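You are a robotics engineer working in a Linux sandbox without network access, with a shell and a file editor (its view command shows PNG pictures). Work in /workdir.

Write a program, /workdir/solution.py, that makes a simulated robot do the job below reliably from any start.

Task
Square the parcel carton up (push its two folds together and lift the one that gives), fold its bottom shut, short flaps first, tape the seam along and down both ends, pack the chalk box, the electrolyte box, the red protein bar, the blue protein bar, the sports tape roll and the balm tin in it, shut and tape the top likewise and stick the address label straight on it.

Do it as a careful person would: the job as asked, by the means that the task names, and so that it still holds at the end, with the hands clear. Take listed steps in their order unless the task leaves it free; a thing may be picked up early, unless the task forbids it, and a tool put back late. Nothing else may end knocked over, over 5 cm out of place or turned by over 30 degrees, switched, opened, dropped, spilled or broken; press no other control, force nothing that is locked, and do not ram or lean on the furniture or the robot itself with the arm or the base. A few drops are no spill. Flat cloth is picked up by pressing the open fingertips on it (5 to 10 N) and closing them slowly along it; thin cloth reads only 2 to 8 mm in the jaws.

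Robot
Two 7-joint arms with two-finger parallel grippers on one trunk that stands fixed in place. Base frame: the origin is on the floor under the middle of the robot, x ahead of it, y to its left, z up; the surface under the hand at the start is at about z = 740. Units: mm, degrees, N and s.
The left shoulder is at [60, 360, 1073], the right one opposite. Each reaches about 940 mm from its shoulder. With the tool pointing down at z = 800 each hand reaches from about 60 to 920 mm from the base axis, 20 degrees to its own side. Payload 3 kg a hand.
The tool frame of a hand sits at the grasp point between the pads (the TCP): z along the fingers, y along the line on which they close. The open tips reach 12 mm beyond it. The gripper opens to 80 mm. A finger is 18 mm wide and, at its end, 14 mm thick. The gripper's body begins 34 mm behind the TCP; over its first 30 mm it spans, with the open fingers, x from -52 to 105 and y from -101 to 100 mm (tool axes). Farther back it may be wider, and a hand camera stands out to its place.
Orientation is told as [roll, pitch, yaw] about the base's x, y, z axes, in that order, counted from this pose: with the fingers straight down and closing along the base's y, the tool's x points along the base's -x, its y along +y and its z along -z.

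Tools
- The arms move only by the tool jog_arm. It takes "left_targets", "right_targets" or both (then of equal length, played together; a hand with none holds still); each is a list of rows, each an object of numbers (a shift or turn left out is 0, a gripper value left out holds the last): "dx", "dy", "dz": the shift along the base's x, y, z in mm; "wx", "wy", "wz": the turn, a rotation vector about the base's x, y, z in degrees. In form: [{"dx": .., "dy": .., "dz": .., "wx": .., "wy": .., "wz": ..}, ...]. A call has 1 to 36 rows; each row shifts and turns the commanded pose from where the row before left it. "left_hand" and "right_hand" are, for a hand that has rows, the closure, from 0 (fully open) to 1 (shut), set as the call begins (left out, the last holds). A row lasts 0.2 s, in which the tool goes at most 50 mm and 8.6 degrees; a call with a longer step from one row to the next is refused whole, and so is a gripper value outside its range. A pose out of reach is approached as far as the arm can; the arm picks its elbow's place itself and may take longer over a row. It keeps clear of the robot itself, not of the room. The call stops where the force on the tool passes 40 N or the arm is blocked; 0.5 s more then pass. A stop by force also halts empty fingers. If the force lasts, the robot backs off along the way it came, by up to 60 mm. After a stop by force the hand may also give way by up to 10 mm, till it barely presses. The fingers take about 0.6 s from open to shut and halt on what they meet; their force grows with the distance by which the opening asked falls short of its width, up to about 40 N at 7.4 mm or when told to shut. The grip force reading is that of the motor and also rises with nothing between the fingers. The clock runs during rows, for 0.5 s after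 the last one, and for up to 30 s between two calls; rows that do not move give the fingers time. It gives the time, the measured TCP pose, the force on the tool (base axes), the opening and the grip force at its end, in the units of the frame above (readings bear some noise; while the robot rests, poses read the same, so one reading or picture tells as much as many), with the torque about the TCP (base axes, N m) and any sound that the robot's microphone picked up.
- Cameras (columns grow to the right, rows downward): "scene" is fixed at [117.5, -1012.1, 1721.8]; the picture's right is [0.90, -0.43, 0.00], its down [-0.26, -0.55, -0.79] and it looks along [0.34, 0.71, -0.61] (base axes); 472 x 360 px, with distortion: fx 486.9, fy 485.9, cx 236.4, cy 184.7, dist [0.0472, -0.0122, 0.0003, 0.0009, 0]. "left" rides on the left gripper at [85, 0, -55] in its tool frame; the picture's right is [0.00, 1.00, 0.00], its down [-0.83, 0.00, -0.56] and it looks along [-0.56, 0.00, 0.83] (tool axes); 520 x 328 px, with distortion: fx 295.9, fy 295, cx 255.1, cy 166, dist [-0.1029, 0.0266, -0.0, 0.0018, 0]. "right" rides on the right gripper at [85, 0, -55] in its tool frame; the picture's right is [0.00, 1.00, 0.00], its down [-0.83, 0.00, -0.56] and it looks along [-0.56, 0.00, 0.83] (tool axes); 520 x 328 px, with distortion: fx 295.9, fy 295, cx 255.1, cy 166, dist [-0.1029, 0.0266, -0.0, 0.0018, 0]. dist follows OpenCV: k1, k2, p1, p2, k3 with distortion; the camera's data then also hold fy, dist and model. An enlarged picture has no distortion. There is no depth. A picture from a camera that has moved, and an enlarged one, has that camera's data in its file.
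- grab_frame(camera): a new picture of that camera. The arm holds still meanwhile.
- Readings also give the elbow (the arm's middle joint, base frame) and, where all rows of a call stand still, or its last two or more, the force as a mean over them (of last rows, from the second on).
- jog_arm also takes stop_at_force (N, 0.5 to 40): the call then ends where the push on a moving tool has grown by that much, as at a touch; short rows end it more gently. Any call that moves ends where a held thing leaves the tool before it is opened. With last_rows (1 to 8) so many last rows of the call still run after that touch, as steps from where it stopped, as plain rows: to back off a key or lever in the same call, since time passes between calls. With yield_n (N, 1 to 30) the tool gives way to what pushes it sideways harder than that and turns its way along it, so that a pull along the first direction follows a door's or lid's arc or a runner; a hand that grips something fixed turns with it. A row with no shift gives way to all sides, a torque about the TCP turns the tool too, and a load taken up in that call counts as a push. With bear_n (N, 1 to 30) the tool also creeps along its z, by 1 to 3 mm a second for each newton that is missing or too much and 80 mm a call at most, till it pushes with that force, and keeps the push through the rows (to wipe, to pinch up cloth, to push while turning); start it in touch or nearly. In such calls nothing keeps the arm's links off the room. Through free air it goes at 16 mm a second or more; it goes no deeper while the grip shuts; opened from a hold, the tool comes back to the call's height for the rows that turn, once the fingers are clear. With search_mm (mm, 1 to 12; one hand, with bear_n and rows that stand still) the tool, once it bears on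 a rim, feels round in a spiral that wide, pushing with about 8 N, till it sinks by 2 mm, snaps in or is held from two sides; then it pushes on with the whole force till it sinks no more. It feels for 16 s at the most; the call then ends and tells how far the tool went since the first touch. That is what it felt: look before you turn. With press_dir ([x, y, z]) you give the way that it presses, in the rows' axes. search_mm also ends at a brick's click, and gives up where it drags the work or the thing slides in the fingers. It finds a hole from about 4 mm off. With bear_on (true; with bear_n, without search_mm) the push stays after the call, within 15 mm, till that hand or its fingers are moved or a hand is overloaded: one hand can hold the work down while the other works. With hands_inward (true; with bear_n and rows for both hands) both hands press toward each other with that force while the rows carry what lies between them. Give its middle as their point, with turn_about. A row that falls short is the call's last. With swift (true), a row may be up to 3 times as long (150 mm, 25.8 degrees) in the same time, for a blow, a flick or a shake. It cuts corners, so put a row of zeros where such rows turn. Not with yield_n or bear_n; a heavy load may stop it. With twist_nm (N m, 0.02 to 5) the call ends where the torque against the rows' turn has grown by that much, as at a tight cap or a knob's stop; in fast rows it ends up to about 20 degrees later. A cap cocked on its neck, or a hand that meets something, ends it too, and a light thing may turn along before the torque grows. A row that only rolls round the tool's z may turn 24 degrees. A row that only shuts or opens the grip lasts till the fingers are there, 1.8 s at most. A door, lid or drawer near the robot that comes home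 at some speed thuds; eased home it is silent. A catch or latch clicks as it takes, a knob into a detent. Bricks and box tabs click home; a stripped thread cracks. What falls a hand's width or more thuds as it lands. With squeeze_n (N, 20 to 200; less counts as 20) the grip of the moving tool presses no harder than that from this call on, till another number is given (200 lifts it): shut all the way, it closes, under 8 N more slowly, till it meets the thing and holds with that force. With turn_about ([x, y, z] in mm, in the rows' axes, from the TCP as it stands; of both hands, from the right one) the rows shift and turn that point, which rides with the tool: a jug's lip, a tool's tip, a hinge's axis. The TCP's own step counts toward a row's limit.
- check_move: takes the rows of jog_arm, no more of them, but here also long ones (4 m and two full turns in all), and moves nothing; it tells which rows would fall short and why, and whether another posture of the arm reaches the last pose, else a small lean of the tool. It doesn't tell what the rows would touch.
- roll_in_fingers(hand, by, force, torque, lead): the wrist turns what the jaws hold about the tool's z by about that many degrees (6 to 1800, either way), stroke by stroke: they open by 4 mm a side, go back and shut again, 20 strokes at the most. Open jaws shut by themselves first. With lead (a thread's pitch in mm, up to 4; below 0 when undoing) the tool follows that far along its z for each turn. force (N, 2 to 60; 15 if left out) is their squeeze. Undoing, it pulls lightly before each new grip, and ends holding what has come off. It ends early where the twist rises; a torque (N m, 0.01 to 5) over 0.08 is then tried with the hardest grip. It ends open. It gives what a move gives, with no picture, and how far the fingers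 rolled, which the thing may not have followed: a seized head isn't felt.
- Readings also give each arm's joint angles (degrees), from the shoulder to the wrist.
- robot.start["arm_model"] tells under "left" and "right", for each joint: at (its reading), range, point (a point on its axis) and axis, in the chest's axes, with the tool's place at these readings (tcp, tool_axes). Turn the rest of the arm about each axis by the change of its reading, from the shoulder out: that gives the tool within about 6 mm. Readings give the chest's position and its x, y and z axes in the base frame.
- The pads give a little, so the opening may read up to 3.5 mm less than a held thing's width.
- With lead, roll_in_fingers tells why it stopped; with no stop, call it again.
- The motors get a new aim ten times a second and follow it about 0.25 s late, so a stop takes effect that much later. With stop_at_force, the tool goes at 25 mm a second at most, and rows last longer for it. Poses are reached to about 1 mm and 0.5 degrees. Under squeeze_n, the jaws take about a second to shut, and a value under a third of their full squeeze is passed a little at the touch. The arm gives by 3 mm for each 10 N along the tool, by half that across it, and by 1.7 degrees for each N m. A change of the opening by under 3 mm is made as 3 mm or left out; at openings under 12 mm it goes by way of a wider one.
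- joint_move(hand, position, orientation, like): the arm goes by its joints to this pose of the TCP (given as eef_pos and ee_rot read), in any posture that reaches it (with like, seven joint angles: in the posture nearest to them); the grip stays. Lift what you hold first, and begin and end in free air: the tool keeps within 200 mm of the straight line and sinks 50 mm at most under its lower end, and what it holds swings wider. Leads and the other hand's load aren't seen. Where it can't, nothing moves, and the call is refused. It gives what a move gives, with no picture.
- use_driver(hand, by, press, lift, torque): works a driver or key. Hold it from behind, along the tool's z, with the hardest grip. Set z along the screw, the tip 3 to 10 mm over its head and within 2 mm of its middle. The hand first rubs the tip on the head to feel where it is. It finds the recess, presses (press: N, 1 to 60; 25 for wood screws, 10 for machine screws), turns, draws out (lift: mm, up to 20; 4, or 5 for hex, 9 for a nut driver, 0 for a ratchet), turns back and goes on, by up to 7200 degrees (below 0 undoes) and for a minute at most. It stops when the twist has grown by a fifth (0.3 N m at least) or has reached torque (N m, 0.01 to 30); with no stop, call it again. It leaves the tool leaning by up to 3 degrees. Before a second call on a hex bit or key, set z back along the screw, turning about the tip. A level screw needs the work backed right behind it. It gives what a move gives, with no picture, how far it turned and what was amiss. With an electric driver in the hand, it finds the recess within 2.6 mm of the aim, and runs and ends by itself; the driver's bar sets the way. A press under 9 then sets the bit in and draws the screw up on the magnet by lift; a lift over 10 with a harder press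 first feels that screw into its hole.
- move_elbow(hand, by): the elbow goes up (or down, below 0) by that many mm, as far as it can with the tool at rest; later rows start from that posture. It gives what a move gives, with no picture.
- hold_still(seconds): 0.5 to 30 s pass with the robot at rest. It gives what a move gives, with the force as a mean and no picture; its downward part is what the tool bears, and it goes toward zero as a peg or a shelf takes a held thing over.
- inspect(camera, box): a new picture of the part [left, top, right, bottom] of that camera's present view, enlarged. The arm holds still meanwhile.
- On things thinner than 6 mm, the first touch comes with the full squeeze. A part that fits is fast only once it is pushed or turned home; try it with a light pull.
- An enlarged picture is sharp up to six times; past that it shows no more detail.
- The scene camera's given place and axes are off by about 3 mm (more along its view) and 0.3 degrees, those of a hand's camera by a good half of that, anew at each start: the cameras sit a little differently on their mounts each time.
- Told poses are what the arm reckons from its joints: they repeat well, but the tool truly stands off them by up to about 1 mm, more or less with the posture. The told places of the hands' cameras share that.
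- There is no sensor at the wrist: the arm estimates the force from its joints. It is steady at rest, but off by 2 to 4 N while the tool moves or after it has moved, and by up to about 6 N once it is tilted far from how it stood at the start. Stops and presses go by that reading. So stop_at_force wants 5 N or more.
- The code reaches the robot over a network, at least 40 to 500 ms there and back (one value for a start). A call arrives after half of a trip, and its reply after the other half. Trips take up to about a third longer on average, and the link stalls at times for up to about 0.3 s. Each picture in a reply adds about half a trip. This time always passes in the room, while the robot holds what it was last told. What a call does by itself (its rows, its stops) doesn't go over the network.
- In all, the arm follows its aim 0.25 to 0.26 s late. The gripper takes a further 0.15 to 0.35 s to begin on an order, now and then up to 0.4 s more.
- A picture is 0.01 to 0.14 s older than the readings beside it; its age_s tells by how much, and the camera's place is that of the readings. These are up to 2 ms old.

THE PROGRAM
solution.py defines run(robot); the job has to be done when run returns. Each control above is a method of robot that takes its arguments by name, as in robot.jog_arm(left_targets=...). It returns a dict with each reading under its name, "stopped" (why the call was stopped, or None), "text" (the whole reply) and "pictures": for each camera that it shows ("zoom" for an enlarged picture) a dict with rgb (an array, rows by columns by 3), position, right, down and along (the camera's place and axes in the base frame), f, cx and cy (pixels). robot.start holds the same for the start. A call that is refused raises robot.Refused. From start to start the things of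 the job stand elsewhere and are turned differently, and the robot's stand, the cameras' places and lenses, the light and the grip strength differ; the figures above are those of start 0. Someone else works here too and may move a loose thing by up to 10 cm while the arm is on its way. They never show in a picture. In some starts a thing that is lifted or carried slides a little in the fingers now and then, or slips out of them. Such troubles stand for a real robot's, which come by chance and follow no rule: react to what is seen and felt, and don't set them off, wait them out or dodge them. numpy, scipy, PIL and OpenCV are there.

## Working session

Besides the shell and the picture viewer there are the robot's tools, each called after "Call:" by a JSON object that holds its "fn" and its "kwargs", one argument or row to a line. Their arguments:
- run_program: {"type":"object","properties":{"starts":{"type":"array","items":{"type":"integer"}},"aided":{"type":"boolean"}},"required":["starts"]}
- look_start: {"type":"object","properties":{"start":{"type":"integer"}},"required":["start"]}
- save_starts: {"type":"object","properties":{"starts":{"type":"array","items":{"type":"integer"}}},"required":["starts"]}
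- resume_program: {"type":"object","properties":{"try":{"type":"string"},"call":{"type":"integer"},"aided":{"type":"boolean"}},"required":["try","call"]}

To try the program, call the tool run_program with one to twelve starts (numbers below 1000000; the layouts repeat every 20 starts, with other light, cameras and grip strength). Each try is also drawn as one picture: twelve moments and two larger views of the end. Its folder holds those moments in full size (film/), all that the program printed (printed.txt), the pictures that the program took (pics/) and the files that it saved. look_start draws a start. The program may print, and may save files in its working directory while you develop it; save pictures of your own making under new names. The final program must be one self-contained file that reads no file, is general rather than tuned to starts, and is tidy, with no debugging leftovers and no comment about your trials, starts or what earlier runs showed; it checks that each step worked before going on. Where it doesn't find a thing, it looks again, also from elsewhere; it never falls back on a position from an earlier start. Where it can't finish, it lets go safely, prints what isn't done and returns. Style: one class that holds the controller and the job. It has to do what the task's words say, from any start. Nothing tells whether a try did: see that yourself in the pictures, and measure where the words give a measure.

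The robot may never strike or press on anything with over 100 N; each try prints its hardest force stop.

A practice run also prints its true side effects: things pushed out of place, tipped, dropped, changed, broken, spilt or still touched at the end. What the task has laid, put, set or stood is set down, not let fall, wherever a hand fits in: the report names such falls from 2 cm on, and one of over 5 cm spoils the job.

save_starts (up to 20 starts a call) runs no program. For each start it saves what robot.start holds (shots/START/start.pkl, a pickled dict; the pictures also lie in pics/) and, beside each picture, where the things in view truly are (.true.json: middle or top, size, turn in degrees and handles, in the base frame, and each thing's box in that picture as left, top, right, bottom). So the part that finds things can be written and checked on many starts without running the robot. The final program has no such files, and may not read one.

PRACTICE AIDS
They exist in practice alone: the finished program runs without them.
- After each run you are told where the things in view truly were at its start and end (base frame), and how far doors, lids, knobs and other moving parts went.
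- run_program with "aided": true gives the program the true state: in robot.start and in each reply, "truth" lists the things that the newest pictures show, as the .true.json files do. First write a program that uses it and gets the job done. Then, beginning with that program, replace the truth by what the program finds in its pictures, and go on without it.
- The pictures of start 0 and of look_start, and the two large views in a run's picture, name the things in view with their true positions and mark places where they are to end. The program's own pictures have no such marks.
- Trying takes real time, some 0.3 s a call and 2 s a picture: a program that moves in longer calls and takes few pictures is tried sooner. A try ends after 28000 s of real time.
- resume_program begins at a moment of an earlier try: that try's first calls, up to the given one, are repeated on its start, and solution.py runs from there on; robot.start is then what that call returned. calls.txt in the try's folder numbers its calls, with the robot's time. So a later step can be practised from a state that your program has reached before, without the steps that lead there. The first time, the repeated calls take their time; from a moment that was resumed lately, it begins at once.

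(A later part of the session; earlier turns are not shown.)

Call:
{"fn": "run_program", "kwargs": {
  "starts": [223,224,225,226,227,228,229,230,231,232,233,234]
}}

```text
start 223: the program ran to its end; ended at 1245 s after 649 calls; force stops 0; side effects: none; picture: runs/101_start223/film.png
truly, at the start (base frame, mm): parcel carton middle [602.0, 20.0, 742.0], turned -81.0 degrees; chalk box middle [758.0, 235.0, 757.0], turned 157.0 degrees; parcel carton inside top [558.0, 13.0, 828.0], turned -81.0 degrees; electrolyte box middle [404.0, 171.0, 753.0], turned -87.0 degrees; red protein bar middle [363.0, 53.0, 749.0], turned -101.0 degrees; blue protein bar middle [512.0, 212.0, 749.0], turned 79.0 degrees; sports tape roll middle [477.0, 374.0, 752.0], turned 87.0 degrees; balm tin middle [560.0, 391.0, 751.0], turned 105.0 degrees; address label middle [640.0, -514.0, 815.0], turned -85.0 degrees; parcel carton back wall middle [628.0, -148.0, 752.0], turned to 178.0 degrees (shut 90.0, open 0.0); parcel carton back bottom flap middle [535.0, -162.0, 752.0], turned to 0.0 degrees (shut 90.0, open 0.0); parcel carton right bottom flap middle [544.0, -196.0, 745.0], turned to -0.0 degrees (shut 90.0, open 0.0); parcel carton back top flap middle [721.0, -134.0, 752.0], turned to 0.0 degrees (shut 90.0, open 0.0); red tape gun middle [586.0, -333.0, 769.0], turned -7.0 degrees; leaflet middle [878.0, -144.0, 873.0], turned -84.0 degrees; parcel carton front bottom flap middle [509.0, 6.0, 742.0], turned to 0.0 degrees (shut 90.0, open 0.0)
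truly, at the end (base frame, mm): parcel carton middle [605.0, -6.0, 792.0], turned -61.0 degrees; address label middle [492.0, -68.0, 845.0], turned 29.0 degrees
truly, parts that move: parcel carton back wall turns from 90 (shut) to 0 (open) degrees: 178 at the start, 47.3 to 178 on the way, 90.1 at the end; parcel carton back bottom flap turns from 90 (shut) to 0 (open) degrees: 0 at the start, -2.1 to 90.3 on the way, 90 at the end; parcel carton right bottom flap turns from 90 (shut) to 0 (open) degrees: -0 at the start, -0 to 120.3 on the way, 89.7 at the end; parcel carton back top flap turns from 90 (shut) to 0 (open) degrees: 0 at the start, -2.1 to 90.3 on the way, 90.2 at the end; parcel carton front bottom flap turns from 90 (shut) to 0 (open) degrees: 0 at the start, -1.9 to 90.3 on the way, 90 at the end; parcel carton left bottom flap turns from 90 (shut) to 0 (open) degrees: 0 at the start, 0 to 120.1 on the way, 89.7 at the end; parcel carton left wall turns from 90 (shut) to 0 (open) degrees: 2 at the start, 2 to 132.7 on the way, 89.9 at the end; parcel carton left top flap turns from 90 (shut) to 0 (open) degrees: 0 at the start, 0 to 120.1 on the way, 89.9 at the end
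Trouble in trying to pack the sports tape roll: stopped in row 5 (left hand): the held thing left the tool; the commanded pose is now the measured one
The parcel is packed, taped and labelled.

start 224: the program ran to its end; ended at 1143 s after 616 calls; force stops 0; side effects: none; picture: runs/101_start224/film.png
truly, at the start (base frame, mm): parcel carton middle [488.0, 65.0, 742.0], turned -90.0 degrees; chalk box middle [519.0, 475.0, 757.0], turned 150.0 degrees; parcel carton inside top [443.0, 65.0, 828.0], turned -90.0 degrees; electrolyte box middle [626.0, 402.0, 753.0], turned -99.0 degrees; red protein bar middle [570.0, 239.0, 749.0], turned -102.0 degrees; blue protein bar middle [410.0, 431.0, 749.0], turned -109.0 degrees; sports tape roll middle [677.0, 268.0, 752.0], turned -38.0 degrees; balm tin middle [513.0, 369.0, 751.0], turned -104.0 degrees; address label middle [563.0, -465.0, 815.0], turned -90.0 degrees; parcel carton back top flap middle [582.0, -105.0, 752.0], turned to 0.0 degrees (shut 90.0, open 0.0); leaflet middle [857.0, -25.0, 873.0], turned -90.0 degrees; parcel carton back wall middle [488.0, -105.0, 752.0], turned to 178.0 degrees (shut 90.0, open 0.0); red tape gun middle [487.0, -306.0, 769.0], turned 2.0 degrees; parcel carton front top flap middle [582.0, 65.0, 742.0], turned to 0.0 degrees (shut 90.0, open 0.0); parcel carton left top flap middle [578.0, 100.0, 749.0], turned to 0.0 degrees (shut 90.0, open 0.0); parcel carton back bottom flap middle [394.0, -105.0, 752.0], turned to 0.0 degrees (shut 90.0, open 0.0)
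truly, at the end (base frame, mm): parcel carton middle [606.0, 6.0, 792.0], turned -62.0 degrees; address label middle [492.0, -56.0, 845.0], turned 28.0 degrees
truly, parts that move: parcel carton back top flap turns from 90 (shut) to 0 (open) degrees: 0 at the start, -2.3 to 90.3 on the way, 90.2 at the end; parcel carton back wall turns from 90 (shut) to 0 (open) degrees: 178 at the start, 46.6 to 178 on the way, 90.1 at the end; parcel carton front top flap turns from 90 (shut) to 0 (open) degrees: 0 at the start, -1.9 to 90.3 on the way, 90.2 at the end; parcel carton left top flap turns from 90 (shut) to 0 (open) degrees: 0 at the start, 0 to 120.3 on the way, 89.9 at the end; parcel carton back bottom flap turns from 90 (shut) to 0 (open) degrees: 0 at the start, -2.4 to 90.3 on the way, 90 at the end; parcel carton right wall turns from 90 (shut) to 0 (open) degrees: 2 at the start, 2 to 133.4 on the way, 89.9 at the end; parcel carton right top flap turns from 90 (shut) to 0 (open) degrees: -0 at the start, -0 to 119 on the way, 90 at the end; parcel carton right bottom flap turns from 90 (shut) to 0 (open) degrees: -0 at the start, -0.1 to 119.9 on the way, 89.7 at the end
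The parcel is packed, taped and labelled.

start 225: the program ran to its end; ended at 1221 s after 615 calls; force stops 1, the hardest at 40 N; side effects: none; picture: runs/101_start225/film.png
truly, at the start (base frame, mm): parcel carton middle [620.0, 30.0, 742.0], turned -96.0 degrees; chalk box middle [808.0, 212.0, 757.0], turned 80.0 degrees; parcel carton inside top [575.0, 35.0, 828.0], turned -96.0 degrees; electrolyte box middle [538.0, 422.0, 753.0], turned -69.0 degrees; red protein bar middle [535.0, 228.0, 749.0], turned 115.0 degrees; blue protein bar middle [708.0, 267.0, 749.0], turned -101.0 degrees; sports tape roll middle [645.0, 424.0, 752.0], turned -83.0 degrees; balm tin middle [727.0, 390.0, 751.0], turned 159.0 degrees; address label middle [633.0, -514.0, 815.0], turned -107.0 degrees; parcel carton back bottom flap middle [508.0, -129.0, 752.0], turned to 0.0 degrees (shut 90.0, open 0.0); parcel carton front bottom flap middle [526.0, 40.0, 742.0], turned to 0.0 degrees (shut 90.0, open 0.0); parcel carton back wall middle [602.0, -139.0, 752.0], turned to 178.0 degrees (shut 90.0, open 0.0); parcel carton left bottom flap middle [534.0, 74.0, 749.0], turned to 0.0 degrees (shut 90.0, open 0.0); parcel carton left wall middle [623.0, 65.0, 749.0], turned to 2.0 degrees (shut 90.0, open 0.0); parcel carton back top flap middle [695.0, -149.0, 752.0], turned to 0.0 degrees (shut 90.0, open 0.0); parcel carton front top flap middle [713.0, 20.0, 742.0], turned to 0.0 degrees (shut 90.0, open 0.0)
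truly, at the end (base frame, mm): parcel carton middle [662.0, 1.0, 792.0], turned -63.0 degrees; address label middle [547.0, -60.0, 845.0], turned 28.0 degrees
truly, parts that move: parcel carton back bottom flap turns from 90 (shut) to 0 (open) degrees: 0 at the start, -2.2 to 90.3 on the way, 90 at the end; parcel carton front bottom flap turns from 90 (shut) to 0 (open) degrees: 0 at the start, -2.1 to 90.3 on the way, 90 at the end; parcel carton back wall turns from 90 (shut) to 0 (open) degrees: 178 at the start, 47.2 to 178 on the way, 90.1 at the end; parcel carton left bottom flap turns from 90 (shut) to 0 (open) degrees: 0 at the start, 0 to 120.3 on the way, 89.7 at the end; parcel carton left wall turns from 90 (shut) to 0 (open) degrees: 2 at the start, 2 to 132.8 on the way, 89.9 at the end; parcel carton back top flap turns from 90 (shut) to 0 (open) degrees: 0 at the start, -2.3 to 90.3 on the way, 90.2 at the end; parcel carton front top flap turns from 90 (shut) to 0 (open) degrees: 0 at the start, -2.6 to 90.3 on the way, 90.2 at the end; parcel carton right wall turns from 90 (shut) to 0 (open) degrees: 2 at the start, 2 to 132.8 on the way, 89.9 at the end
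Trouble in trying to pack the chalk box: stopped in row 1 (left hand): the force on the tool passed its limit at 40 N (the readings are from after the stop); the commanded pose is now the measured one
The parcel is packed, taped and labelled.

start 226: the program ran to its end; ended at 1276 s after 651 calls; force stops 0; side effects: none; picture: runs/101_start226/film.png
truly, at the start (base frame, mm): parcel carton middle [438.0, 65.0, 742.0], turned -90.0 degrees; chalk box middle [661.0, 186.0, 757.0], turned 110.0 degrees; parcel carton inside top [393.0, 65.0, 828.0], turned -90.0 degrees; electrolyte box middle [588.0, 417.0, 753.0], turned 66.0 degrees; red protein bar middle [304.0, 367.0, 749.0], turned 71.0 degrees; blue protein bar middle [439.0, 227.0, 749.0], turned 19.0 degrees; sports tape roll middle [598.0, 275.0, 752.0], turned 23.0 degrees; balm tin middle [440.0, 392.0, 751.0], turned -114.0 degrees; address label middle [513.0, -465.0, 815.0], turned -90.0 degrees; parcel carton back wall middle [438.0, -105.0, 752.0], turned to 178.0 degrees (shut 90.0, open 0.0); parcel carton back top flap middle [532.0, -105.0, 752.0], turned to 0.0 degrees (shut 90.0, open 0.0); parcel carton right wall middle [438.0, -140.0, 745.0], turned to 2.0 degrees (shut 90.0, open 0.0); parcel carton back bottom flap middle [344.0, -105.0, 752.0], turned to 0.0 degrees (shut 90.0, open 0.0); parcel carton right bottom flap middle [348.0, -140.0, 745.0], turned to -0.0 degrees (shut 90.0, open 0.0); parcel carton front top flap middle [532.0, 65.0, 742.0], turned to 0.0 degrees (shut 90.0, open 0.0); parcel carton left wall middle [438.0, 100.0, 749.0], turned to 2.0 degrees (shut 90.0, open 0.0)
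truly, at the end (base frame, mm): parcel carton middle [559.0, -11.0, 792.0], turned -63.0 degrees; address label middle [443.0, -72.0, 845.0], turned 26.0 degrees
truly, parts that move: parcel carton back wall turns from 90 (shut) to 0 (open) degrees: 178 at the start, 46.9 to 178 on the way, 90.2 at the end; parcel carton back top flap turns from 90 (shut) to 0 (open) degrees: 0 at the start, -2.3 to 90.3 on the way, 90.2 at the end; parcel carton right wall turns from 90 (shut) to 0 (open) degrees: 2 at the start, 2 to 133.1 on the way, 89.8 at the end; parcel carton back bottom flap turns from 90 (shut) to 0 (open) degrees: 0 at the start, -2.2 to 90.3 on the way, 90 at the end; parcel carton right bottom flap turns from 90 (shut) to 0 (open) degrees: -0 at the start, -0.2 to 120 on the way, 89.7 at the end; parcel carton front top flap turns from 90 (shut) to 0 (open) degrees: 0 at the start, -1.8 to 90.3 on the way, 90.2 at the end; parcel carton left wall turns from 90 (shut) to 0 (open) degrees: 2 at the start, 2 to 133.1 on the way, 89.8 at the end; parcel carton right top flap turns from 90 (shut) to 0 (open) degrees: -0 at the start, -0 to 120.2 on the way, 90 at the end
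The parcel is packed, taped and labelled.

start 227: the program ran to its end; ended at 1393 s after 700 calls; force stops 0; side effects: none; picture: runs/101_start227/film.png
truly, at the start (base frame, mm): parcel carton middle [456.0, 113.0, 742.0], turned -87.0 degrees; chalk box middle [623.0, 224.0, 757.0], turned 122.0 degrees; parcel carton inside top [411.0, 110.0, 828.0], turned -87.0 degrees; electrolyte box middle [390.0, 329.0, 753.0], turned 46.0 degrees; red protein bar middle [302.0, 433.0, 749.0], turned 143.0 degrees; blue protein bar middle [395.0, 511.0, 749.0], turned -84.0 degrees; sports tape roll middle [633.0, 379.0, 752.0], turned -94.0 degrees; balm tin middle [520.0, 412.0, 751.0], turned -19.0 degrees; address label middle [458.0, -406.0, 815.0], turned -94.0 degrees; parcel carton back top flap middle [558.0, -52.0, 752.0], turned to 0.0 degrees (shut 90.0, open 0.0); parcel carton back wall middle [465.0, -57.0, 752.0], turned to 178.0 degrees (shut 90.0, open 0.0); parcel carton front top flap middle [549.0, 118.0, 742.0], turned to 0.0 degrees (shut 90.0, open 0.0); leaflet middle [785.0, 82.0, 873.0], turned -89.0 degrees; parcel carton left top flap middle [544.0, 152.0, 749.0], turned to 0.0 degrees (shut 90.0, open 0.0); parcel carton left wall middle [454.0, 148.0, 749.0], turned to 2.0 degrees (shut 90.0, open 0.0); parcel carton back bottom flap middle [371.0, -62.0, 752.0], turned to 0.0 degrees (shut 90.0, open 0.0)
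truly, at the end (base frame, mm): parcel carton middle [573.0, 45.0, 792.0], turned -63.0 degrees; address label middle [456.0, -15.0, 845.0], turned 25.0 degrees; parcel carton left top flap middle [460.0, 74.0, 839.0], turned to 89.9 degrees (shut 90.0, open 0.0)
truly, parts that move: parcel carton back top flap turns from 90 (shut) to 0 (open) degrees: 0 at the start, -2.6 to 90.3 on the way, 90.2 at the end; parcel carton back wall turns from 90 (shut) to 0 (open) degrees: 178 at the start, 47.1 to 178 on the way, 90.1 at the end; parcel carton front top flap turns from 90 (shut) to 0 (open) degrees: 0 at the start, -1.6 to 90.3 on the way, 90.2 at the end; parcel carton left top flap turns from 90 (shut) to 0 (open) degrees: 0 at the start, 0 to 120.1 on the way, 89.9 at the end; parcel carton left wall turns from 90 (shut) to 0 (open) degrees: 2 at the start, 2 to 132.9 on the way, 89.9 at the end; parcel carton back bottom flap turns from 90 (shut) to 0 (open) degrees: 0 at the start, -1.3 to 90.3 on the way, 90 at the end; parcel carton right wall turns from 90 (shut) to 0 (open) degrees: 2 at the start, 2 to 132.9 on the way, 89.9 at the end; parcel carton right top flap turns from 90 (shut) to 0 (open) degrees: -0 at the start, -0 to 120.3 on the way, 90 at the end
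Trouble in trying to pack the electrolyte box: stopped in row 4 (left hand): the held thing left the tool; the commanded pose is now the measured one
Trouble in trying to pack the red protein bar: stopped in row 7 (left hand): the held thing left the tool; the commanded pose is now the measured one
The parcel is packed, taped and labelled.

start 228: the program ran to its end; ended at 1138 s after 592 calls; force stops 0; side effects: none; picture: runs/101_start228/film.png
truly, at the start (base frame, mm): parcel carton middle [661.0, 30.0, 742.0], turned -117.0 degrees; chalk box middle [561.0, 460.0, 757.0], turned -175.0 degrees; parcel carton inside top [621.0, 50.0, 828.0], turned -117.0 degrees; electrolyte box middle [722.0, 309.0, 753.0], turned 175.0 degrees; red protein bar middle [549.0, 341.0, 749.0], turned 23.0 degrees; blue protein bar middle [822.0, 171.0, 749.0], turned -81.0 degrees; sports tape roll middle [732.0, 475.0, 752.0], turned 108.0 degrees; balm tin middle [500.0, 251.0, 751.0], turned -15.0 degrees; address label middle [794.0, -465.0, 815.0], turned -93.0 degrees; parcel carton back wall middle [584.0, -121.0, 752.0], turned to 178.0 degrees (shut 90.0, open 0.0); parcel carton back bottom flap middle [500.0, -79.0, 752.0], turned to 0.0 degrees (shut 90.0, open 0.0); parcel carton right wall middle [568.0, -153.0, 745.0], turned to 2.0 degrees (shut 90.0, open 0.0); parcel carton right bottom flap middle [488.0, -112.0, 745.0], turned to -0.0 degrees (shut 90.0, open 0.0); parcel carton back top flap middle [667.0, -164.0, 752.0], turned to 0.0 degrees (shut 90.0, open 0.0); parcel carton right top flap middle [648.0, -193.0, 745.0], turned to -0.0 degrees (shut 90.0, open 0.0); parcel carton front bottom flap middle [577.0, 73.0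, 742.0], turned to 0.0 degrees (shut 90.0, open 0.0)
truly, at the end (base frame, mm): parcel carton middle [664.0, -7.0, 792.0], turned -63.0 degrees; address label middle [547.0, -67.0, 845.0], turned 26.0 degrees
truly, parts that move: parcel carton back wall turns from 90 (shut) to 0 (open) degrees: 178 at the start, 47.4 to 178 on the way, 90.1 at the end; parcel carton back bottom flap turns from 90 (shut) to 0 (open) degrees: 0 at the start, -2 to 90.3 on the way, 90 at the end; parcel carton right wall turns from 90 (shut) to 0 (open) degrees: 2 at the start, 2 to 132.6 on the way, 89.9 at the end; parcel carton right bottom flap turns from 90 (shut) to 0 (open) degrees: -0 at the start, -0 to 120.2 on the way, 89.7 at the end; parcel carton back top flap turns from 90 (shut) to 0 (open) degrees: 0 at the start, -1.8 to 90.3 on the way, 90.2 at the end; parcel carton right top flap turns from 90 (shut) to 0 (open) degrees: -0 at the start, -0 to 119.8 on the way, 89.9 at the end; parcel carton front bottom flap turns from 90 (shut) to 0 (open) degrees: 0 at the start, -1.5 to 90.3 on the way, 90 at the end; parcel carton left wall turns from 90 (shut) to 0 (open) degrees: 2 at the start, 2 to 132.6 on the way, 89.9 at the end
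The parcel is packed, taped and labelled.

start 229: the program ran to its end; ended at 1567 s after 702 calls; force stops 0; side effects: none; picture: runs/101_start229/film.png
truly, at the start (base frame, mm): parcel carton middle [438.0, 115.0, 742.0], turned -90.0 degrees; chalk box middle [640.0, 169.0, 757.0], turned 108.0 degrees; parcel carton inside top [393.0, 115.0, 828.0], turned -90.0 degrees; electrolyte box middle [589.0, 455.0, 753.0], turned 145.0 degrees; red protein bar middle [308.0, 375.0, 749.0], turned 122.0 degrees; blue protein bar middle [417.0, 302.0, 749.0], turned -99.0 degrees; sports tape roll middle [390.0, 461.0, 752.0], turned 96.0 degrees; balm tin middle [529.0, 316.0, 751.0], turned -11.0 degrees; leaflet middle [807.0, 25.0, 873.0], turned -90.0 degrees; parcel carton back top flap middle [532.0, -55.0, 752.0], turned to 0.0 degrees (shut 90.0, open 0.0); parcel carton front top flap middle [532.0, 115.0, 742.0], turned to 0.0 degrees (shut 90.0, open 0.0); parcel carton left top flap middle [528.0, 150.0, 749.0], turned to 0.0 degrees (shut 90.0, open 0.0); parcel carton back wall middle [438.0, -55.0, 752.0], turned to 178.0 degrees (shut 90.0, open 0.0); parcel carton left wall middle [438.0, 150.0, 749.0], turned to 2.0 degrees (shut 90.0, open 0.0); red tape gun middle [437.0, -256.0, 769.0], turned 2.0 degrees; parcel carton left bottom flap middle [348.0, 150.0, 749.0], turned to 0.0 degrees (shut 90.0, open 0.0)
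truly, at the end (base frame, mm): parcel carton middle [573.0, 29.0, 792.0], turned -61.0 degrees; address label middle [463.0, -34.0, 845.0], turned 29.0 degrees
truly, parts that move: parcel carton back top flap turns from 90 (shut) to 0 (open) degrees: 0 at the start, -2.6 to 90.3 on the way, 90.2 at the end; parcel carton front top flap turns from 90 (shut) to 0 (open) degrees: 0 at the start, -1.9 to 90.3 on the way, 90.2 at the end; parcel carton left top flap turns from 90 (shut) to 0 (open) degrees: 0 at the start, 0 to 120.8 on the way, 89.9 at the end; parcel carton back wall turns from 90 (shut) to 0 (open) degrees: 178 at the start, 47.8 to 178 on the way, 90.1 at the end; parcel carton left wall turns from 90 (shut) to 0 (open) degrees: 2 at the start, 2 to 132.2 on the way, 89.9 at the end; parcel carton left bottom flap turns from 90 (shut) to 0 (open) degrees: 0 at the start, -0.2 to 120.7 on the way, 89.7 at the end; parcel carton right top flap turns from 90 (shut) to 0 (open) degrees: -0 at the start, -0 to 120.2 on the way, 89.9 at the end; parcel carton right wall turns from 90 (shut) to 0 (open) degrees: 2 at the start, 2 to 132.2 on the way, 89.9 at the end
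The parcel is packed, taped and labelled.

start 230: the program ran to its end; ended at 1390 s after 680 calls; force stops 0; side effects: none; picture: runs/101_start230/film.png
truly, at the start (base frame, mm): parcel carton middle [588.0, 15.0, 742.0], turned -90.0 degrees; chalk box middle [784.0, 39.0, 757.0], turned 159.0 degrees; parcel carton inside top [543.0, 15.0, 828.0], turned -90.0 degrees; electrolyte box middle [683.0, 218.0, 753.0], turned -129.0 degrees; red protein bar middle [449.0, 349.0, 749.0], turned 103.0 degrees; blue protein bar middle [548.0, 220.0, 749.0], turned -94.0 degrees; sports tape roll middle [573.0, 413.0, 752.0], turned -169.0 degrees; balm tin middle [742.0, 323.0, 751.0], turned -67.0 degrees; address label middle [663.0, -515.0, 815.0], turned -90.0 degrees; parcel carton back wall middle [588.0, -155.0, 752.0], turned to 178.0 degrees (shut 90.0, open 0.0); parcel carton back top flap middle [682.0, -155.0, 752.0], turned to 0.0 degrees (shut 90.0, open 0.0); parcel carton right wall middle [588.0, -190.0, 745.0], turned to 2.0 degrees (shut 90.0, open 0.0); parcel carton back bottom flap middle [494.0, -155.0, 752.0], turned to 0.0 degrees (shut 90.0, open 0.0); parcel carton right bottom flap middle [498.0, -190.0, 745.0], turned to -0.0 degrees (shut 90.0, open 0.0); parcel carton front top flap middle [682.0, 15.0, 742.0], turned to 0.0 degrees (shut 90.0, open 0.0); parcel carton left wall middle [588.0, 50.0, 749.0], turned to 2.0 degrees (shut 90.0, open 0.0)
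truly, at the end (base frame, mm): parcel carton middle [614.0, -10.0, 792.0], turned -61.0 degrees; address label middle [499.0, -73.0, 845.0], turned 28.0 degrees; red tape gun middle [584.0, -355.0, 769.0], turned 3.0 degrees; label feeder middle [689.0, -515.0, 777.0], turned -90.0 degrees; parcel carton right wall middle [596.0, -159.0, 792.0], turned to 89.9 degrees (shut 90.0, open 0.0); parcel carton back top flap middle [500.0, -73.0, 843.0], turned to 90.2 degrees (shut 90.0, open 0.0); parcel carton back wall middle [462.0, -93.0, 792.0], turned to 90.1 degrees (shut 90.0, open 0.0); parcel carton front top flap middle [576.0, -31.0, 843.0], turned to 90.2 degrees (shut 90.0, open 0.0); parcel carton left top flap middle [500.0, 17.0, 839.0], turned to 89.9 degrees (shut 90.0, open 0.0); whisk ball middle [598.0, -778.0, 757.0], turned -90.0 degrees; parcel carton left wall middle [480.0, 55.0, 792.0], turned to 89.9 degrees (shut 90.0, open 0.0)
truly, parts that move: parcel carton back wall turns from 90 (shut) to 0 (open) degrees: 178 at the start, 47 to 178 on the way, 90.1 at the end; parcel carton back top flap turns from 90 (shut) to 0 (open) degrees: 0 at the start, -2.7 to 90.3 on the way, 90.2 at the end; parcel carton right wall turns from 90 (shut) to 0 (open) degrees: 2 at the start, 2 to 133 on the way, 89.9 at the end; parcel carton back bottom flap turns from 90 (shut) to 0 (open) degrees: 0 at the start, -2.2 to 90.3 on the way, 90 at the end; parcel carton right bottom flap turns from 90 (shut) to 0 (open) degrees: -0 at the start, -0 to 119.2 on the way, 89.7 at the end; parcel carton front top flap turns from 90 (shut) to 0 (open) degrees: 0 at the start, -2.7 to 90.3 on the way, 90.2 at the end; parcel carton left wall turns from 90 (shut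) to 0 (open) degrees: 2 at the start, 2 to 133 on the way, 89.9 at the end; parcel carton left top flap turns from 90 (shut) to 0 (open) degrees: 0 at the start, 0 to 119.5 on the way, 89.9 at the end
Trouble in trying to pack the sports tape roll: stopped (left hand): the held thing left the tool; the commanded pose is now the measured one
Trouble in trying to tape the top: stopped in row 2 (right hand): the held thing left the tool; the commanded pose is now the measured one
The parcel is packed, taped and labelled.

start 231: the program ran to its end; ended at 1747 s after 956 calls; force stops 0; side effects: none; picture: runs/101_start231/film.png
truly, at the start (base frame, mm): chalk box middle [648.0, 121.0, 757.0], turned -161.0 degrees; parcel carton inside top [449.0, -64.0, 828.0], turned -77.0 degrees; electrolyte box middle [674.0, 250.0, 753.0], turned 44.0 degrees; red protein bar middle [470.0, 219.0, 749.0], turned 99.0 degrees; blue protein bar middle [731.0, 18.0, 749.0], turned -64.0 degrees; sports tape roll middle [417.0, 349.0, 752.0], turned -122.0 degrees; balm tin middle [555.0, 301.0, 751.0], turned 106.0 degrees; address label middle [570.0, -622.0, 815.0], turned -68.0 degrees; parcel carton back wall middle [531.0, -219.0, 752.0], turned to 178.0 degrees (shut 90.0, open 0.0); parcel carton back top flap middle [622.0, -198.0, 752.0], turned to 0.0 degrees (shut 90.0, open 0.0); parcel carton front top flap middle [583.0, -32.0, 742.0], turned to 0.0 degrees (shut 90.0, open 0.0); parcel carton back bottom flap middle [439.0, -240.0, 752.0], turned to 0.0 degrees (shut 90.0, open 0.0); parcel carton left wall middle [484.0, -19.0, 749.0], turned to 2.0 degrees (shut 90.0, open 0.0); parcel carton left top flap middle [572.0, 1.0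, 749.0], turned to 0.0 degrees (shut 90.0, open 0.0); parcel carton right bottom flap middle [451.0, -274.0, 745.0], turned to -0.0 degrees (shut 90.0, open 0.0); parcel carton front bottom flap middle [401.0, -75.0, 742.0], turned to 0.0 degrees (shut 90.0, open 0.0)
truly, at the end (base frame, mm): parcel carton middle [614.0, 0.0, 792.0], turned -62.0 degrees; address label middle [503.0, -64.0, 845.0], turned 29.0 degrees
truly, parts that move: parcel carton back wall turns from 90 (shut) to 0 (open) degrees: 178 at the start, 46.2 to 178 on the way, 90.1 at the end; parcel carton back top flap turns from 90 (shut) to 0 (open) degrees: 0 at the start, -2.4 to 90.3 on the way, 90.2 at the end; parcel carton front top flap turns from 90 (shut) to 0 (open) degrees: 0 at the start, -2.1 to 90.3 on the way, 90.2 at the end; parcel carton back bottom flap turns from 90 (shut) to 0 (open) degrees: 0 at the start, -1.8 to 90.3 on the way, 90 at the end; parcel carton left wall turns from 90 (shut) to 0 (open) degrees: 2 at the start, 2 to 133.8 on the way, 89.9 at the end; parcel carton left top flap turns from 90 (shut) to 0 (open) degrees: 0 at the start, 0 to 119.9 on the way, 89.9 at the end; parcel carton right bottom flap turns from 90 (shut) to 0 (open) degrees: -0 at the start, -0.6 to 120.1 on the way, 89.7 at the end; parcel carton front bottom flap turns from 90 (shut) to 0 (open) degrees: 0 at the start, -2.2 to 90.3 on the way, 90 at the end
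Trouble in trying to tape the bottom: stopped in row 6 (right hand): the held thing left the tool; the commanded pose is now the measured one
Trouble in trying to tape the bottom: stopped (right hand): the held thing left the tool; the commanded pose is now the measured one
Trouble in trying to keep the room free: stopped in row 16 (right hand): the held thing left the tool; the commanded pose is now the measured one
Trouble in trying to pack the chalk box: stopped in row 5 (left hand): the held thing left the tool; the commanded pose is now the measured one
Trouble in trying to pack the balm tin: stopped (left hand): the held thing left the tool; the commanded pose is now the measured one
The parcel is packed, taped and labelled.

start 232: the program ran to its end; ended at 1169 s after 599 calls; force stops 0; side effects: none; picture: runs/101_start232/film.png
truly, at the start (base frame, mm): parcel carton middle [588.0, 37.0, 742.0], turned -81.0 degrees; chalk box middle [737.0, 275.0, 757.0], turned -23.0 degrees; parcel carton inside top [544.0, 30.0, 828.0], turned -81.0 degrees; electrolyte box middle [505.0, 341.0, 753.0], turned -173.0 degrees; red protein bar middle [508.0, 217.0, 749.0], turned 21.0 degrees; blue protein bar middle [616.0, 245.0, 749.0], turned -115.0 degrees; sports tape roll middle [565.0, 428.0, 752.0], turned -73.0 degrees; balm tin middle [877.0, 270.0, 751.0], turned 40.0 degrees; address label middle [777.0, -461.0, 815.0], turned -122.0 degrees; red tape gun middle [682.0, -299.0, 769.0], turned 4.0 degrees; parcel carton back wall middle [616.0, -131.0, 752.0], turned to 178.0 degrees (shut 90.0, open 0.0); parcel carton right wall middle [622.0, -165.0, 745.0], turned to 2.0 degrees (shut 90.0, open 0.0); parcel carton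 back top flap middle [708.0, -115.0, 752.0], turned to 0.0 degrees (shut 90.0, open 0.0); parcel carton right bottom flap middle [533.0, -180.0, 745.0], turned to -0.0 degrees (shut 90.0, open 0.0); parcel carton back bottom flap middle [523.0, -146.0, 752.0], turned to 0.0 degrees (shut 90.0, open 0.0); parcel carton left bottom flap middle [493.0, 57.0, 749.0], turned to 0.0 degrees (shut 90.0, open 0.0)
truly, at the end (base frame, mm): parcel carton middle [668.0, 15.0, 792.0], turned -62.0 degrees; address label middle [553.0, -48.0, 845.0], turned 27.0 degrees
truly, parts that move: parcel carton back wall turns from 90 (shut) to 0 (open) degrees: 178 at the start, 46.5 to 178 on the way, 90.1 at the end; parcel carton right wall turns from 90 (shut) to 0 (open) degrees: 2 at the start, 2 to 133.5 on the way, 89.9 at the end; parcel carton back top flap turns from 90 (shut) to 0 (open) degrees: 0 at the start, -2.9 to 90.3 on the way, 90.2 at the end; parcel carton right bottom flap turns from 90 (shut) to 0 (open) degrees: -0 at the start, -0.1 to 120.3 on the way, 89.7 at the end; parcel carton back bottom flap turns from 90 (shut) to 0 (open) degrees: 0 at the start, -2 to 90.3 on the way, 90 at the end; parcel carton left bottom flap turns from 90 (shut) to 0 (open) degrees: 0 at the start, -0.4 to 120.3 on the way, 89.7 at the end; parcel carton left wall turns from 90 (shut) to 0 (open) degrees: 2 at the start, 2 to 133.5 on the way, 89.9 at the end; parcel carton front bottom flap turns from 90 (shut) to 0 (open) degrees: 0 at the start, -2 to 90.3 on the way, 90 at the end
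The parcel is packed, taped and labelled.

start 233: the program ran to its end; ended at 1504 s after 710 calls; force stops 0; side effects: none; picture: runs/101_start233/film.png
truly, at the start (base frame, mm): chalk box middle [428.0, 339.0, 757.0], turned 5.0 degrees; parcel carton inside top [347.0, 55.0, 828.0], turned -85.0 degrees; electrolyte box middle [609.0, -71.0, 753.0], turned 123.0 degrees; red protein bar middle [468.0, 274.0, 749.0], turned 178.0 degrees; blue protein bar middle [555.0, 387.0, 749.0], turned 158.0 degrees; sports tape roll middle [416.0, 454.0, 752.0], turned 99.0 degrees; balm tin middle [301.0, 271.0, 751.0], turned -42.0 degrees; address label middle [549.0, -471.0, 815.0], turned -87.0 degrees; parcel carton back top flap middle [500.0, -102.0, 752.0], turned to 0.0 degrees (shut 90.0, open 0.0); parcel carton right top flap middle [500.0, -137.0, 745.0], turned to -0.0 degrees (shut 90.0, open 0.0); parcel carton front top flap middle [485.0, 68.0, 742.0], turned to 0.0 degrees (shut 90.0, open 0.0); parcel carton left top flap middle [477.0, 102.0, 749.0], turned to 0.0 degrees (shut 90.0, open 0.0); parcel carton back wall middle [407.0, -110.0, 752.0], turned to 178.0 degrees (shut 90.0, open 0.0); parcel carton right wall middle [410.0, -145.0, 745.0], turned to 2.0 degrees (shut 90.0, open 0.0); leaflet middle [807.0, -25.0, 873.0], turned -90.0 degrees; parcel carton left wall middle [388.0, 94.0, 749.0], turned to 2.0 degrees (shut 90.0, open 0.0)
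truly, at the end (base frame, mm): parcel carton middle [570.0, -2.0, 792.0], turned -61.0 degrees; address label middle [459.0, -64.0, 845.0], turned 30.0 degrees
truly, parts that move: parcel carton back top flap turns from 90 (shut) to 0 (open) degrees: 0 at the start, -2.7 to 90.3 on the way, 90.2 at the end; parcel carton right top flap turns from 90 (shut) to 0 (open) degrees: -0 at the start, -0 to 120 on the way, 89.9 at the end; parcel carton front top flap turns from 90 (shut) to 0 (open) degrees: 0 at the start, -2 to 90.3 on the way, 90.2 at the end; parcel carton left top flap turns from 90 (shut) to 0 (open) degrees: 0 at the start, 0 to 120.1 on the way, 89.9 at the end; parcel carton back wall turns from 90 (shut) to 0 (open) degrees: 178 at the start, 46.6 to 178 on the way, 90.1 at the end; parcel carton right wall turns from 90 (shut) to 0 (open) degrees: 2 at the start, 2 to 133.4 on the way, 89.9 at the end; parcel carton left wall turns from 90 (shut) to 0 (open) degrees: 2 at the start, 2 to 133.4 on the way, 89.9 at the end; parcel carton right bottom flap turns from 90 (shut) to 0 (open) degrees: -0 at the start, -0.1 to 120.2 on the way, 89.7 at the end
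Trouble in trying to open the carton: the hands have no room at it
The parcel is packed, taped and labelled.

start 234: the program ran to its end; ended at 1242 s after 659 calls; force stops 0; side effects: none; picture: runs/101_start234/film.png
truly, at the start (base frame, mm): parcel carton middle [491.0, 128.0, 742.0], turned -75.0 degrees; chalk box middle [382.0, 434.0, 757.0], turned 142.0 degrees; parcel carton inside top [448.0, 116.0, 828.0], turned -75.0 degrees; electrolyte box middle [708.0, 189.0, 753.0], turned -12.0 degrees; red protein bar middle [738.0, 461.0, 749.0], turned 39.0 degrees; blue protein bar middle [533.0, 370.0, 749.0], turned -64.0 degrees; sports tape roll middle [433.0, 574.0, 752.0], turned 76.0 degrees; balm tin middle [542.0, 520.0, 751.0], turned 114.0 degrees; address label middle [562.0, -397.0, 815.0], turned -70.0 degrees; parcel carton back bottom flap middle [446.0, -61.0, 752.0], turned to 0.0 degrees (shut 90.0, open 0.0); parcel carton back wall middle [536.0, -36.0, 752.0], turned to 178.0 degrees (shut 90.0, open 0.0); parcel carton right bottom flap middle [459.0, -94.0, 745.0], turned to -0.0 degrees (shut 90.0, open 0.0); parcel carton right wall middle [546.0, -70.0, 745.0], turned to 2.0 degrees (shut 90.0, open 0.0); parcel carton back top flap middle [627.0, -11.0, 752.0], turned to 0.0 degrees (shut 90.0, open 0.0); parcel carton front bottom flap middle [400.0, 103.0, 742.0], turned to 0.0 degrees (shut 90.0, open 0.0); red tape gun middle [613.0, -199.0, 769.0], turned -5.0 degrees
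truly, at the end (base frame, mm): parcel carton middle [567.0, 74.0, 792.0], turned -63.0 degrees; address label middle [450.0, 14.0, 845.0], turned 25.0 degrees; parcel carton left top flap middle [454.0, 105.0, 839.0], turned to 89.9 degrees (shut 90.0, open 0.0)
truly, parts that move: parcel carton back bottom flap turns from 90 (shut) to 0 (open) degrees: 0 at the start, -2.3 to 90.3 on the way, 90 at the end; parcel carton back wall turns from 90 (shut) to 0 (open) degrees: 178 at the start, 47.5 to 178 on the way, 90.1 at the end; parcel carton right bottom flap turns from 90 (shut) to 0 (open) degrees: -0 at the start, -0.1 to 120.2 on the way, 89.7 at the end; parcel carton right wall turns from 90 (shut) to 0 (open) degrees: 2 at the start, 2 to 132.5 on the way, 89.9 at the end; parcel carton back top flap turns from 90 (shut) to 0 (open) degrees: 0 at the start, -2.6 to 90.3 on the way, 90.2 at the end; parcel carton front bottom flap turns from 90 (shut) to 0 (open) degrees: 0 at the start, -2.2 to 90.3 on the way, 90 at the end; parcel carton right top flap turns from 90 (shut) to 0 (open) degrees: -0 at the start, -0 to 120.2 on the way, 90 at the end; parcel carton left wall turns from 90 (shut) to 0 (open) degrees: 2 at the start, 2 to 132.5 on the way, 89.9 at the end
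Trouble in trying to pack the electrolyte box: stopped (left hand): the held thing left the tool; the commanded pose is now the measured one
The parcel is packed, taped and labelled.
```

```bash
cd /workdir && ls runs | grep '^101' && cmp solution.py keep/final_18a.py && echo same && ls runs/101_start231 runs/101_start231/film && cat dev/mont.py
```

```text
101_start223
101_start224
101_start225
101_start226
101_start227
101_start228
101_start229
101_start230
101_start231
101_start232
101_start233
101_start234
same
runs/101_start231:
calls.txt
film
film.png
pics
printed.txt
solution.py

runs/101_start231/film:
00_0s.png
01_49s.png
02_93s.png
03_159s.png
04_243s.png
05_427s.png
06_596s.png
07_861s.png
08_1009s.png
09_1252s.png
10_1476s.png
11_1747s.png
import sys
from PIL import Image, ImageDraw
# mont.py out cols scale [-r] files...
out,cols,scale=sys.argv[1],int(sys.argv[2]),float(sys.argv[3]); fs=sys.argv[4:]
rot=False
if fs[0]=='-r': rot=True; fs=fs[1:]
ims=[Image.open(f).convert('RGB') for f in fs]
if rot: ims=[i.rotate(180) for i in ims]
ims=[i.resize((int(i.width*scale),int(i.height*scale)),Image.LANCZOS) for i in ims]
w=max(i.width for i in ims); h=max(i.height for i in ims)
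M=Image.new('RGB',(w*cols,h*((len(ims)+cols-1)//cols)))
for k,(i,f) in enumerate(zip(ims,fs)):
    M.paste(i,((k%cols)*w,(k//cols)*h)); ImageDraw.Draw(M).text(((k%cols)*w+3,(k//cols)*h+2),f.split('/')[-1][:-4],fill=(255,255,0))
M.save(out)
```

```bash
cd /workdir && for s in $(seq 223 234); do echo "== $s"; cat runs/101_start$s/printed.txt | tail -15; done
```

```text
== 223
Trouble in trying to pack the sports tape roll: stopped in row 5 (left hand): the held thing left the tool; the commanded pose is now the measured one
The parcel is packed, taped and labelled.
== 224
The parcel is packed, taped and labelled.
== 225
Trouble in trying to pack the chalk box: stopped in row 1 (left hand): the force on the tool passed its limit at 40 N (the readings are from after the stop); the commanded pose is now the measured one
The parcel is packed, taped and labelled.
== 226
The parcel is packed, taped and labelled.
== 227
Trouble in trying to pack the electrolyte box: stopped in row 4 (left hand): the held thing left the tool; the commanded pose is now the measured one
Trouble in trying to pack the red protein bar: stopped in row 7 (left hand): the held thing left the tool; the commanded pose is now the measured one
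The parcel is packed, taped and labelled.
== 228
The parcel is packed, taped and labelled.
== 229
The parcel is packed, taped and labelled.
== 230
Trouble in trying to pack the sports tape roll: stopped (left hand): the held thing left the tool; the commanded pose is now the measured one
Trouble in trying to tape the top: stopped in row 2 (right hand): the held thing left the tool; the commanded pose is now the measured one
The parcel is packed, taped and labelled.
== 231
Trouble in trying to tape the bottom: stopped in row 6 (right hand): the held thing left the tool; the commanded pose is now the measured one
Trouble in trying to tape the bottom: stopped (right hand): the held thing left the tool; the commanded pose is now the measured one
Trouble in trying to keep the room free: stopped in row 16 (right hand): the held thing left the tool; the commanded pose is now the measured one
Trouble in trying to pack the chalk box: stopped in row 5 (left hand): the held thing left the tool; the commanded pose is now the measured one
Trouble in trying to pack the balm tin: stopped (left hand): the held thing left the tool; the commanded pose is now the measured one
The parcel is packed, taped and labelled.
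== 232
The parcel is packed, taped and labelled.
== 233
Trouble in trying to open the carton: the hands have no room at it
The parcel is packed, taped and labelled.
== 234
Trouble in trying to pack the electrolyte box: stopped (left hand): the held thing left the tool; the commanded pose is now the measured one
The parcel is packed, taped and labelled.
```

View /workdir/runs/101_start231/film.png

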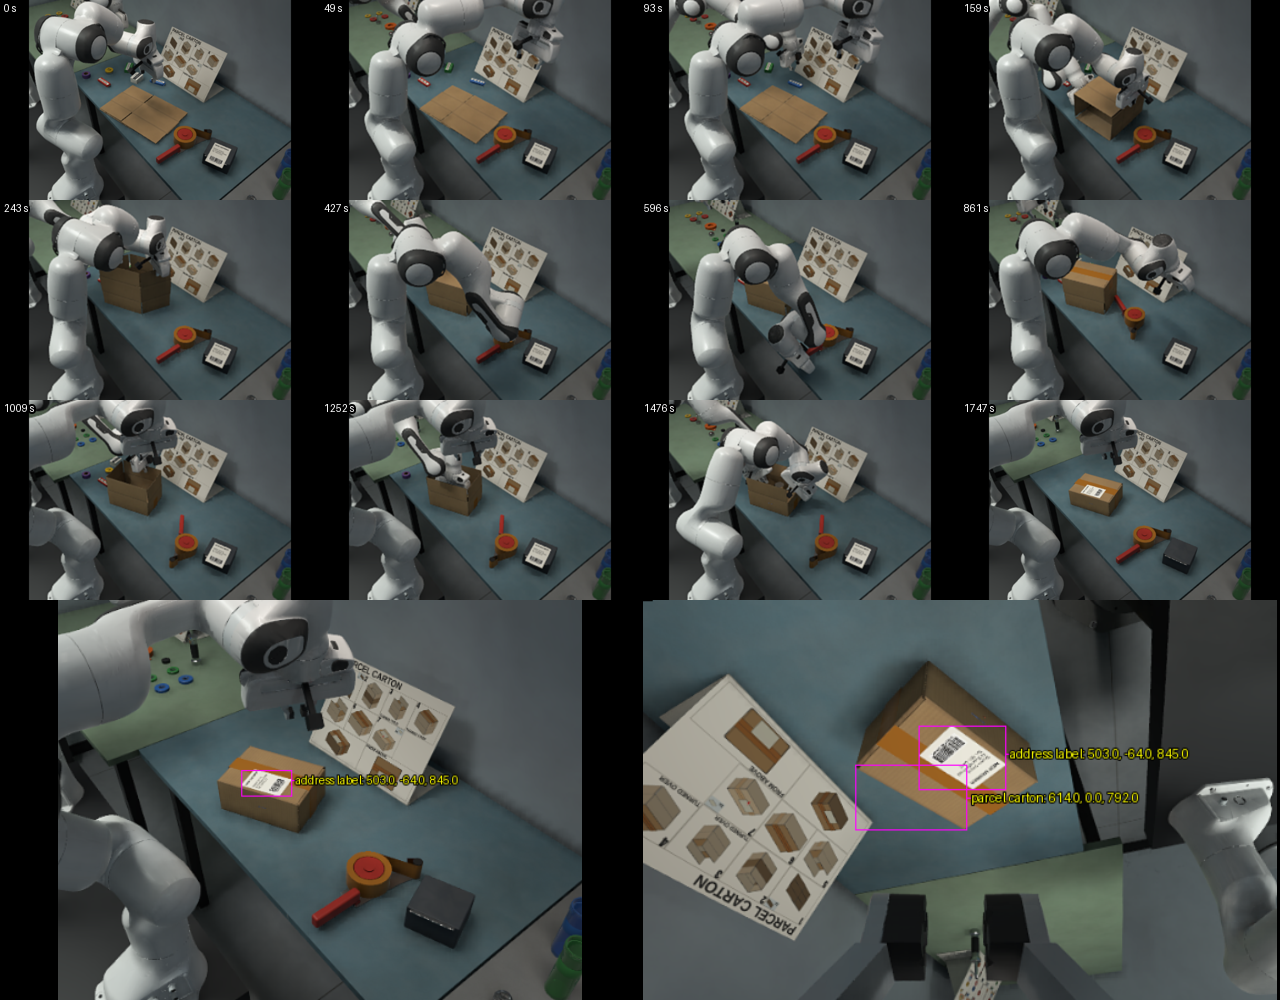

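```bash
cd /workdir && python3 -c "
from PIL import Image
print(Image.open('runs/101_start231/film.png').size)
import glob
for f in sorted(glob.glob('runs/101_start231/film/*')): print(f, Image.open(f).size)
"; ls runs/101_start231/pics | tail -30; ls runs/101_start231/pics | wc -l
```

```text
(1280, 1000)
runs/101_start231/film/00_0s.png (640, 400)
runs/101_start231/film/01_49s.png (640, 400)
runs/101_start231/film/02_93s.png (640, 400)
runs/101_start231/film/03_159s.png (640, 400)
runs/101_start231/film/04_243s.png (640, 400)
runs/101_start231/film/05_427s.png (640, 400)
runs/101_start231/film/06_596s.png (640, 400)
runs/101_start231/film/07_861s.png (640, 400)
runs/101_start231/film/08_1009s.png (640, 400)
runs/101_start231/film/09_1252s.png (640, 400)
runs/101_start231/film/10_1476s.png (640, 400)
runs/101_start231/film/11_1747s.png (640, 400)
862_right.json
862_right.png
874_left.json
874_left.png
875_right.json
875_right.png
881_left.json
881_left.png
882_right.json
882_right.png
914_left.json
914_left.png
915_right.json
915_right.png
919_right.json
919_right.png
923_right.json
923_right.png
932_right.json
932_right.png
977_left.json
977_left.png
978_right.json
978_right.png
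982_right.json
982_right.png
988_right.json
988_right.png
994_left.json
994_left.png
322
```

```bash
cd /workdir && mkdir -p chk && python3 - <<'E'
from PIL import Image, ImageDraw, ImageEnhance
for name, ss in (('a',range(223,229)),('b',range(229,235))):
    M=Image.new('RGB',(1280*2//1*3//4,300*3))
    for k,s in enumerate(ss):
        im=Image.open(f'runs/101_start{s}/film.png').convert('RGB').crop((0,600,1280,1000)).resize((960,300),Image.LANCZOS)
        ImageDraw.Draw(im).text((3,3),str(s),fill=(255,255,0))
        M.paste(im,((k%2)*960,(k//2)*300))
    M.save(f'chk/end101_{name}.png')
E
```

```text
(no output)
```

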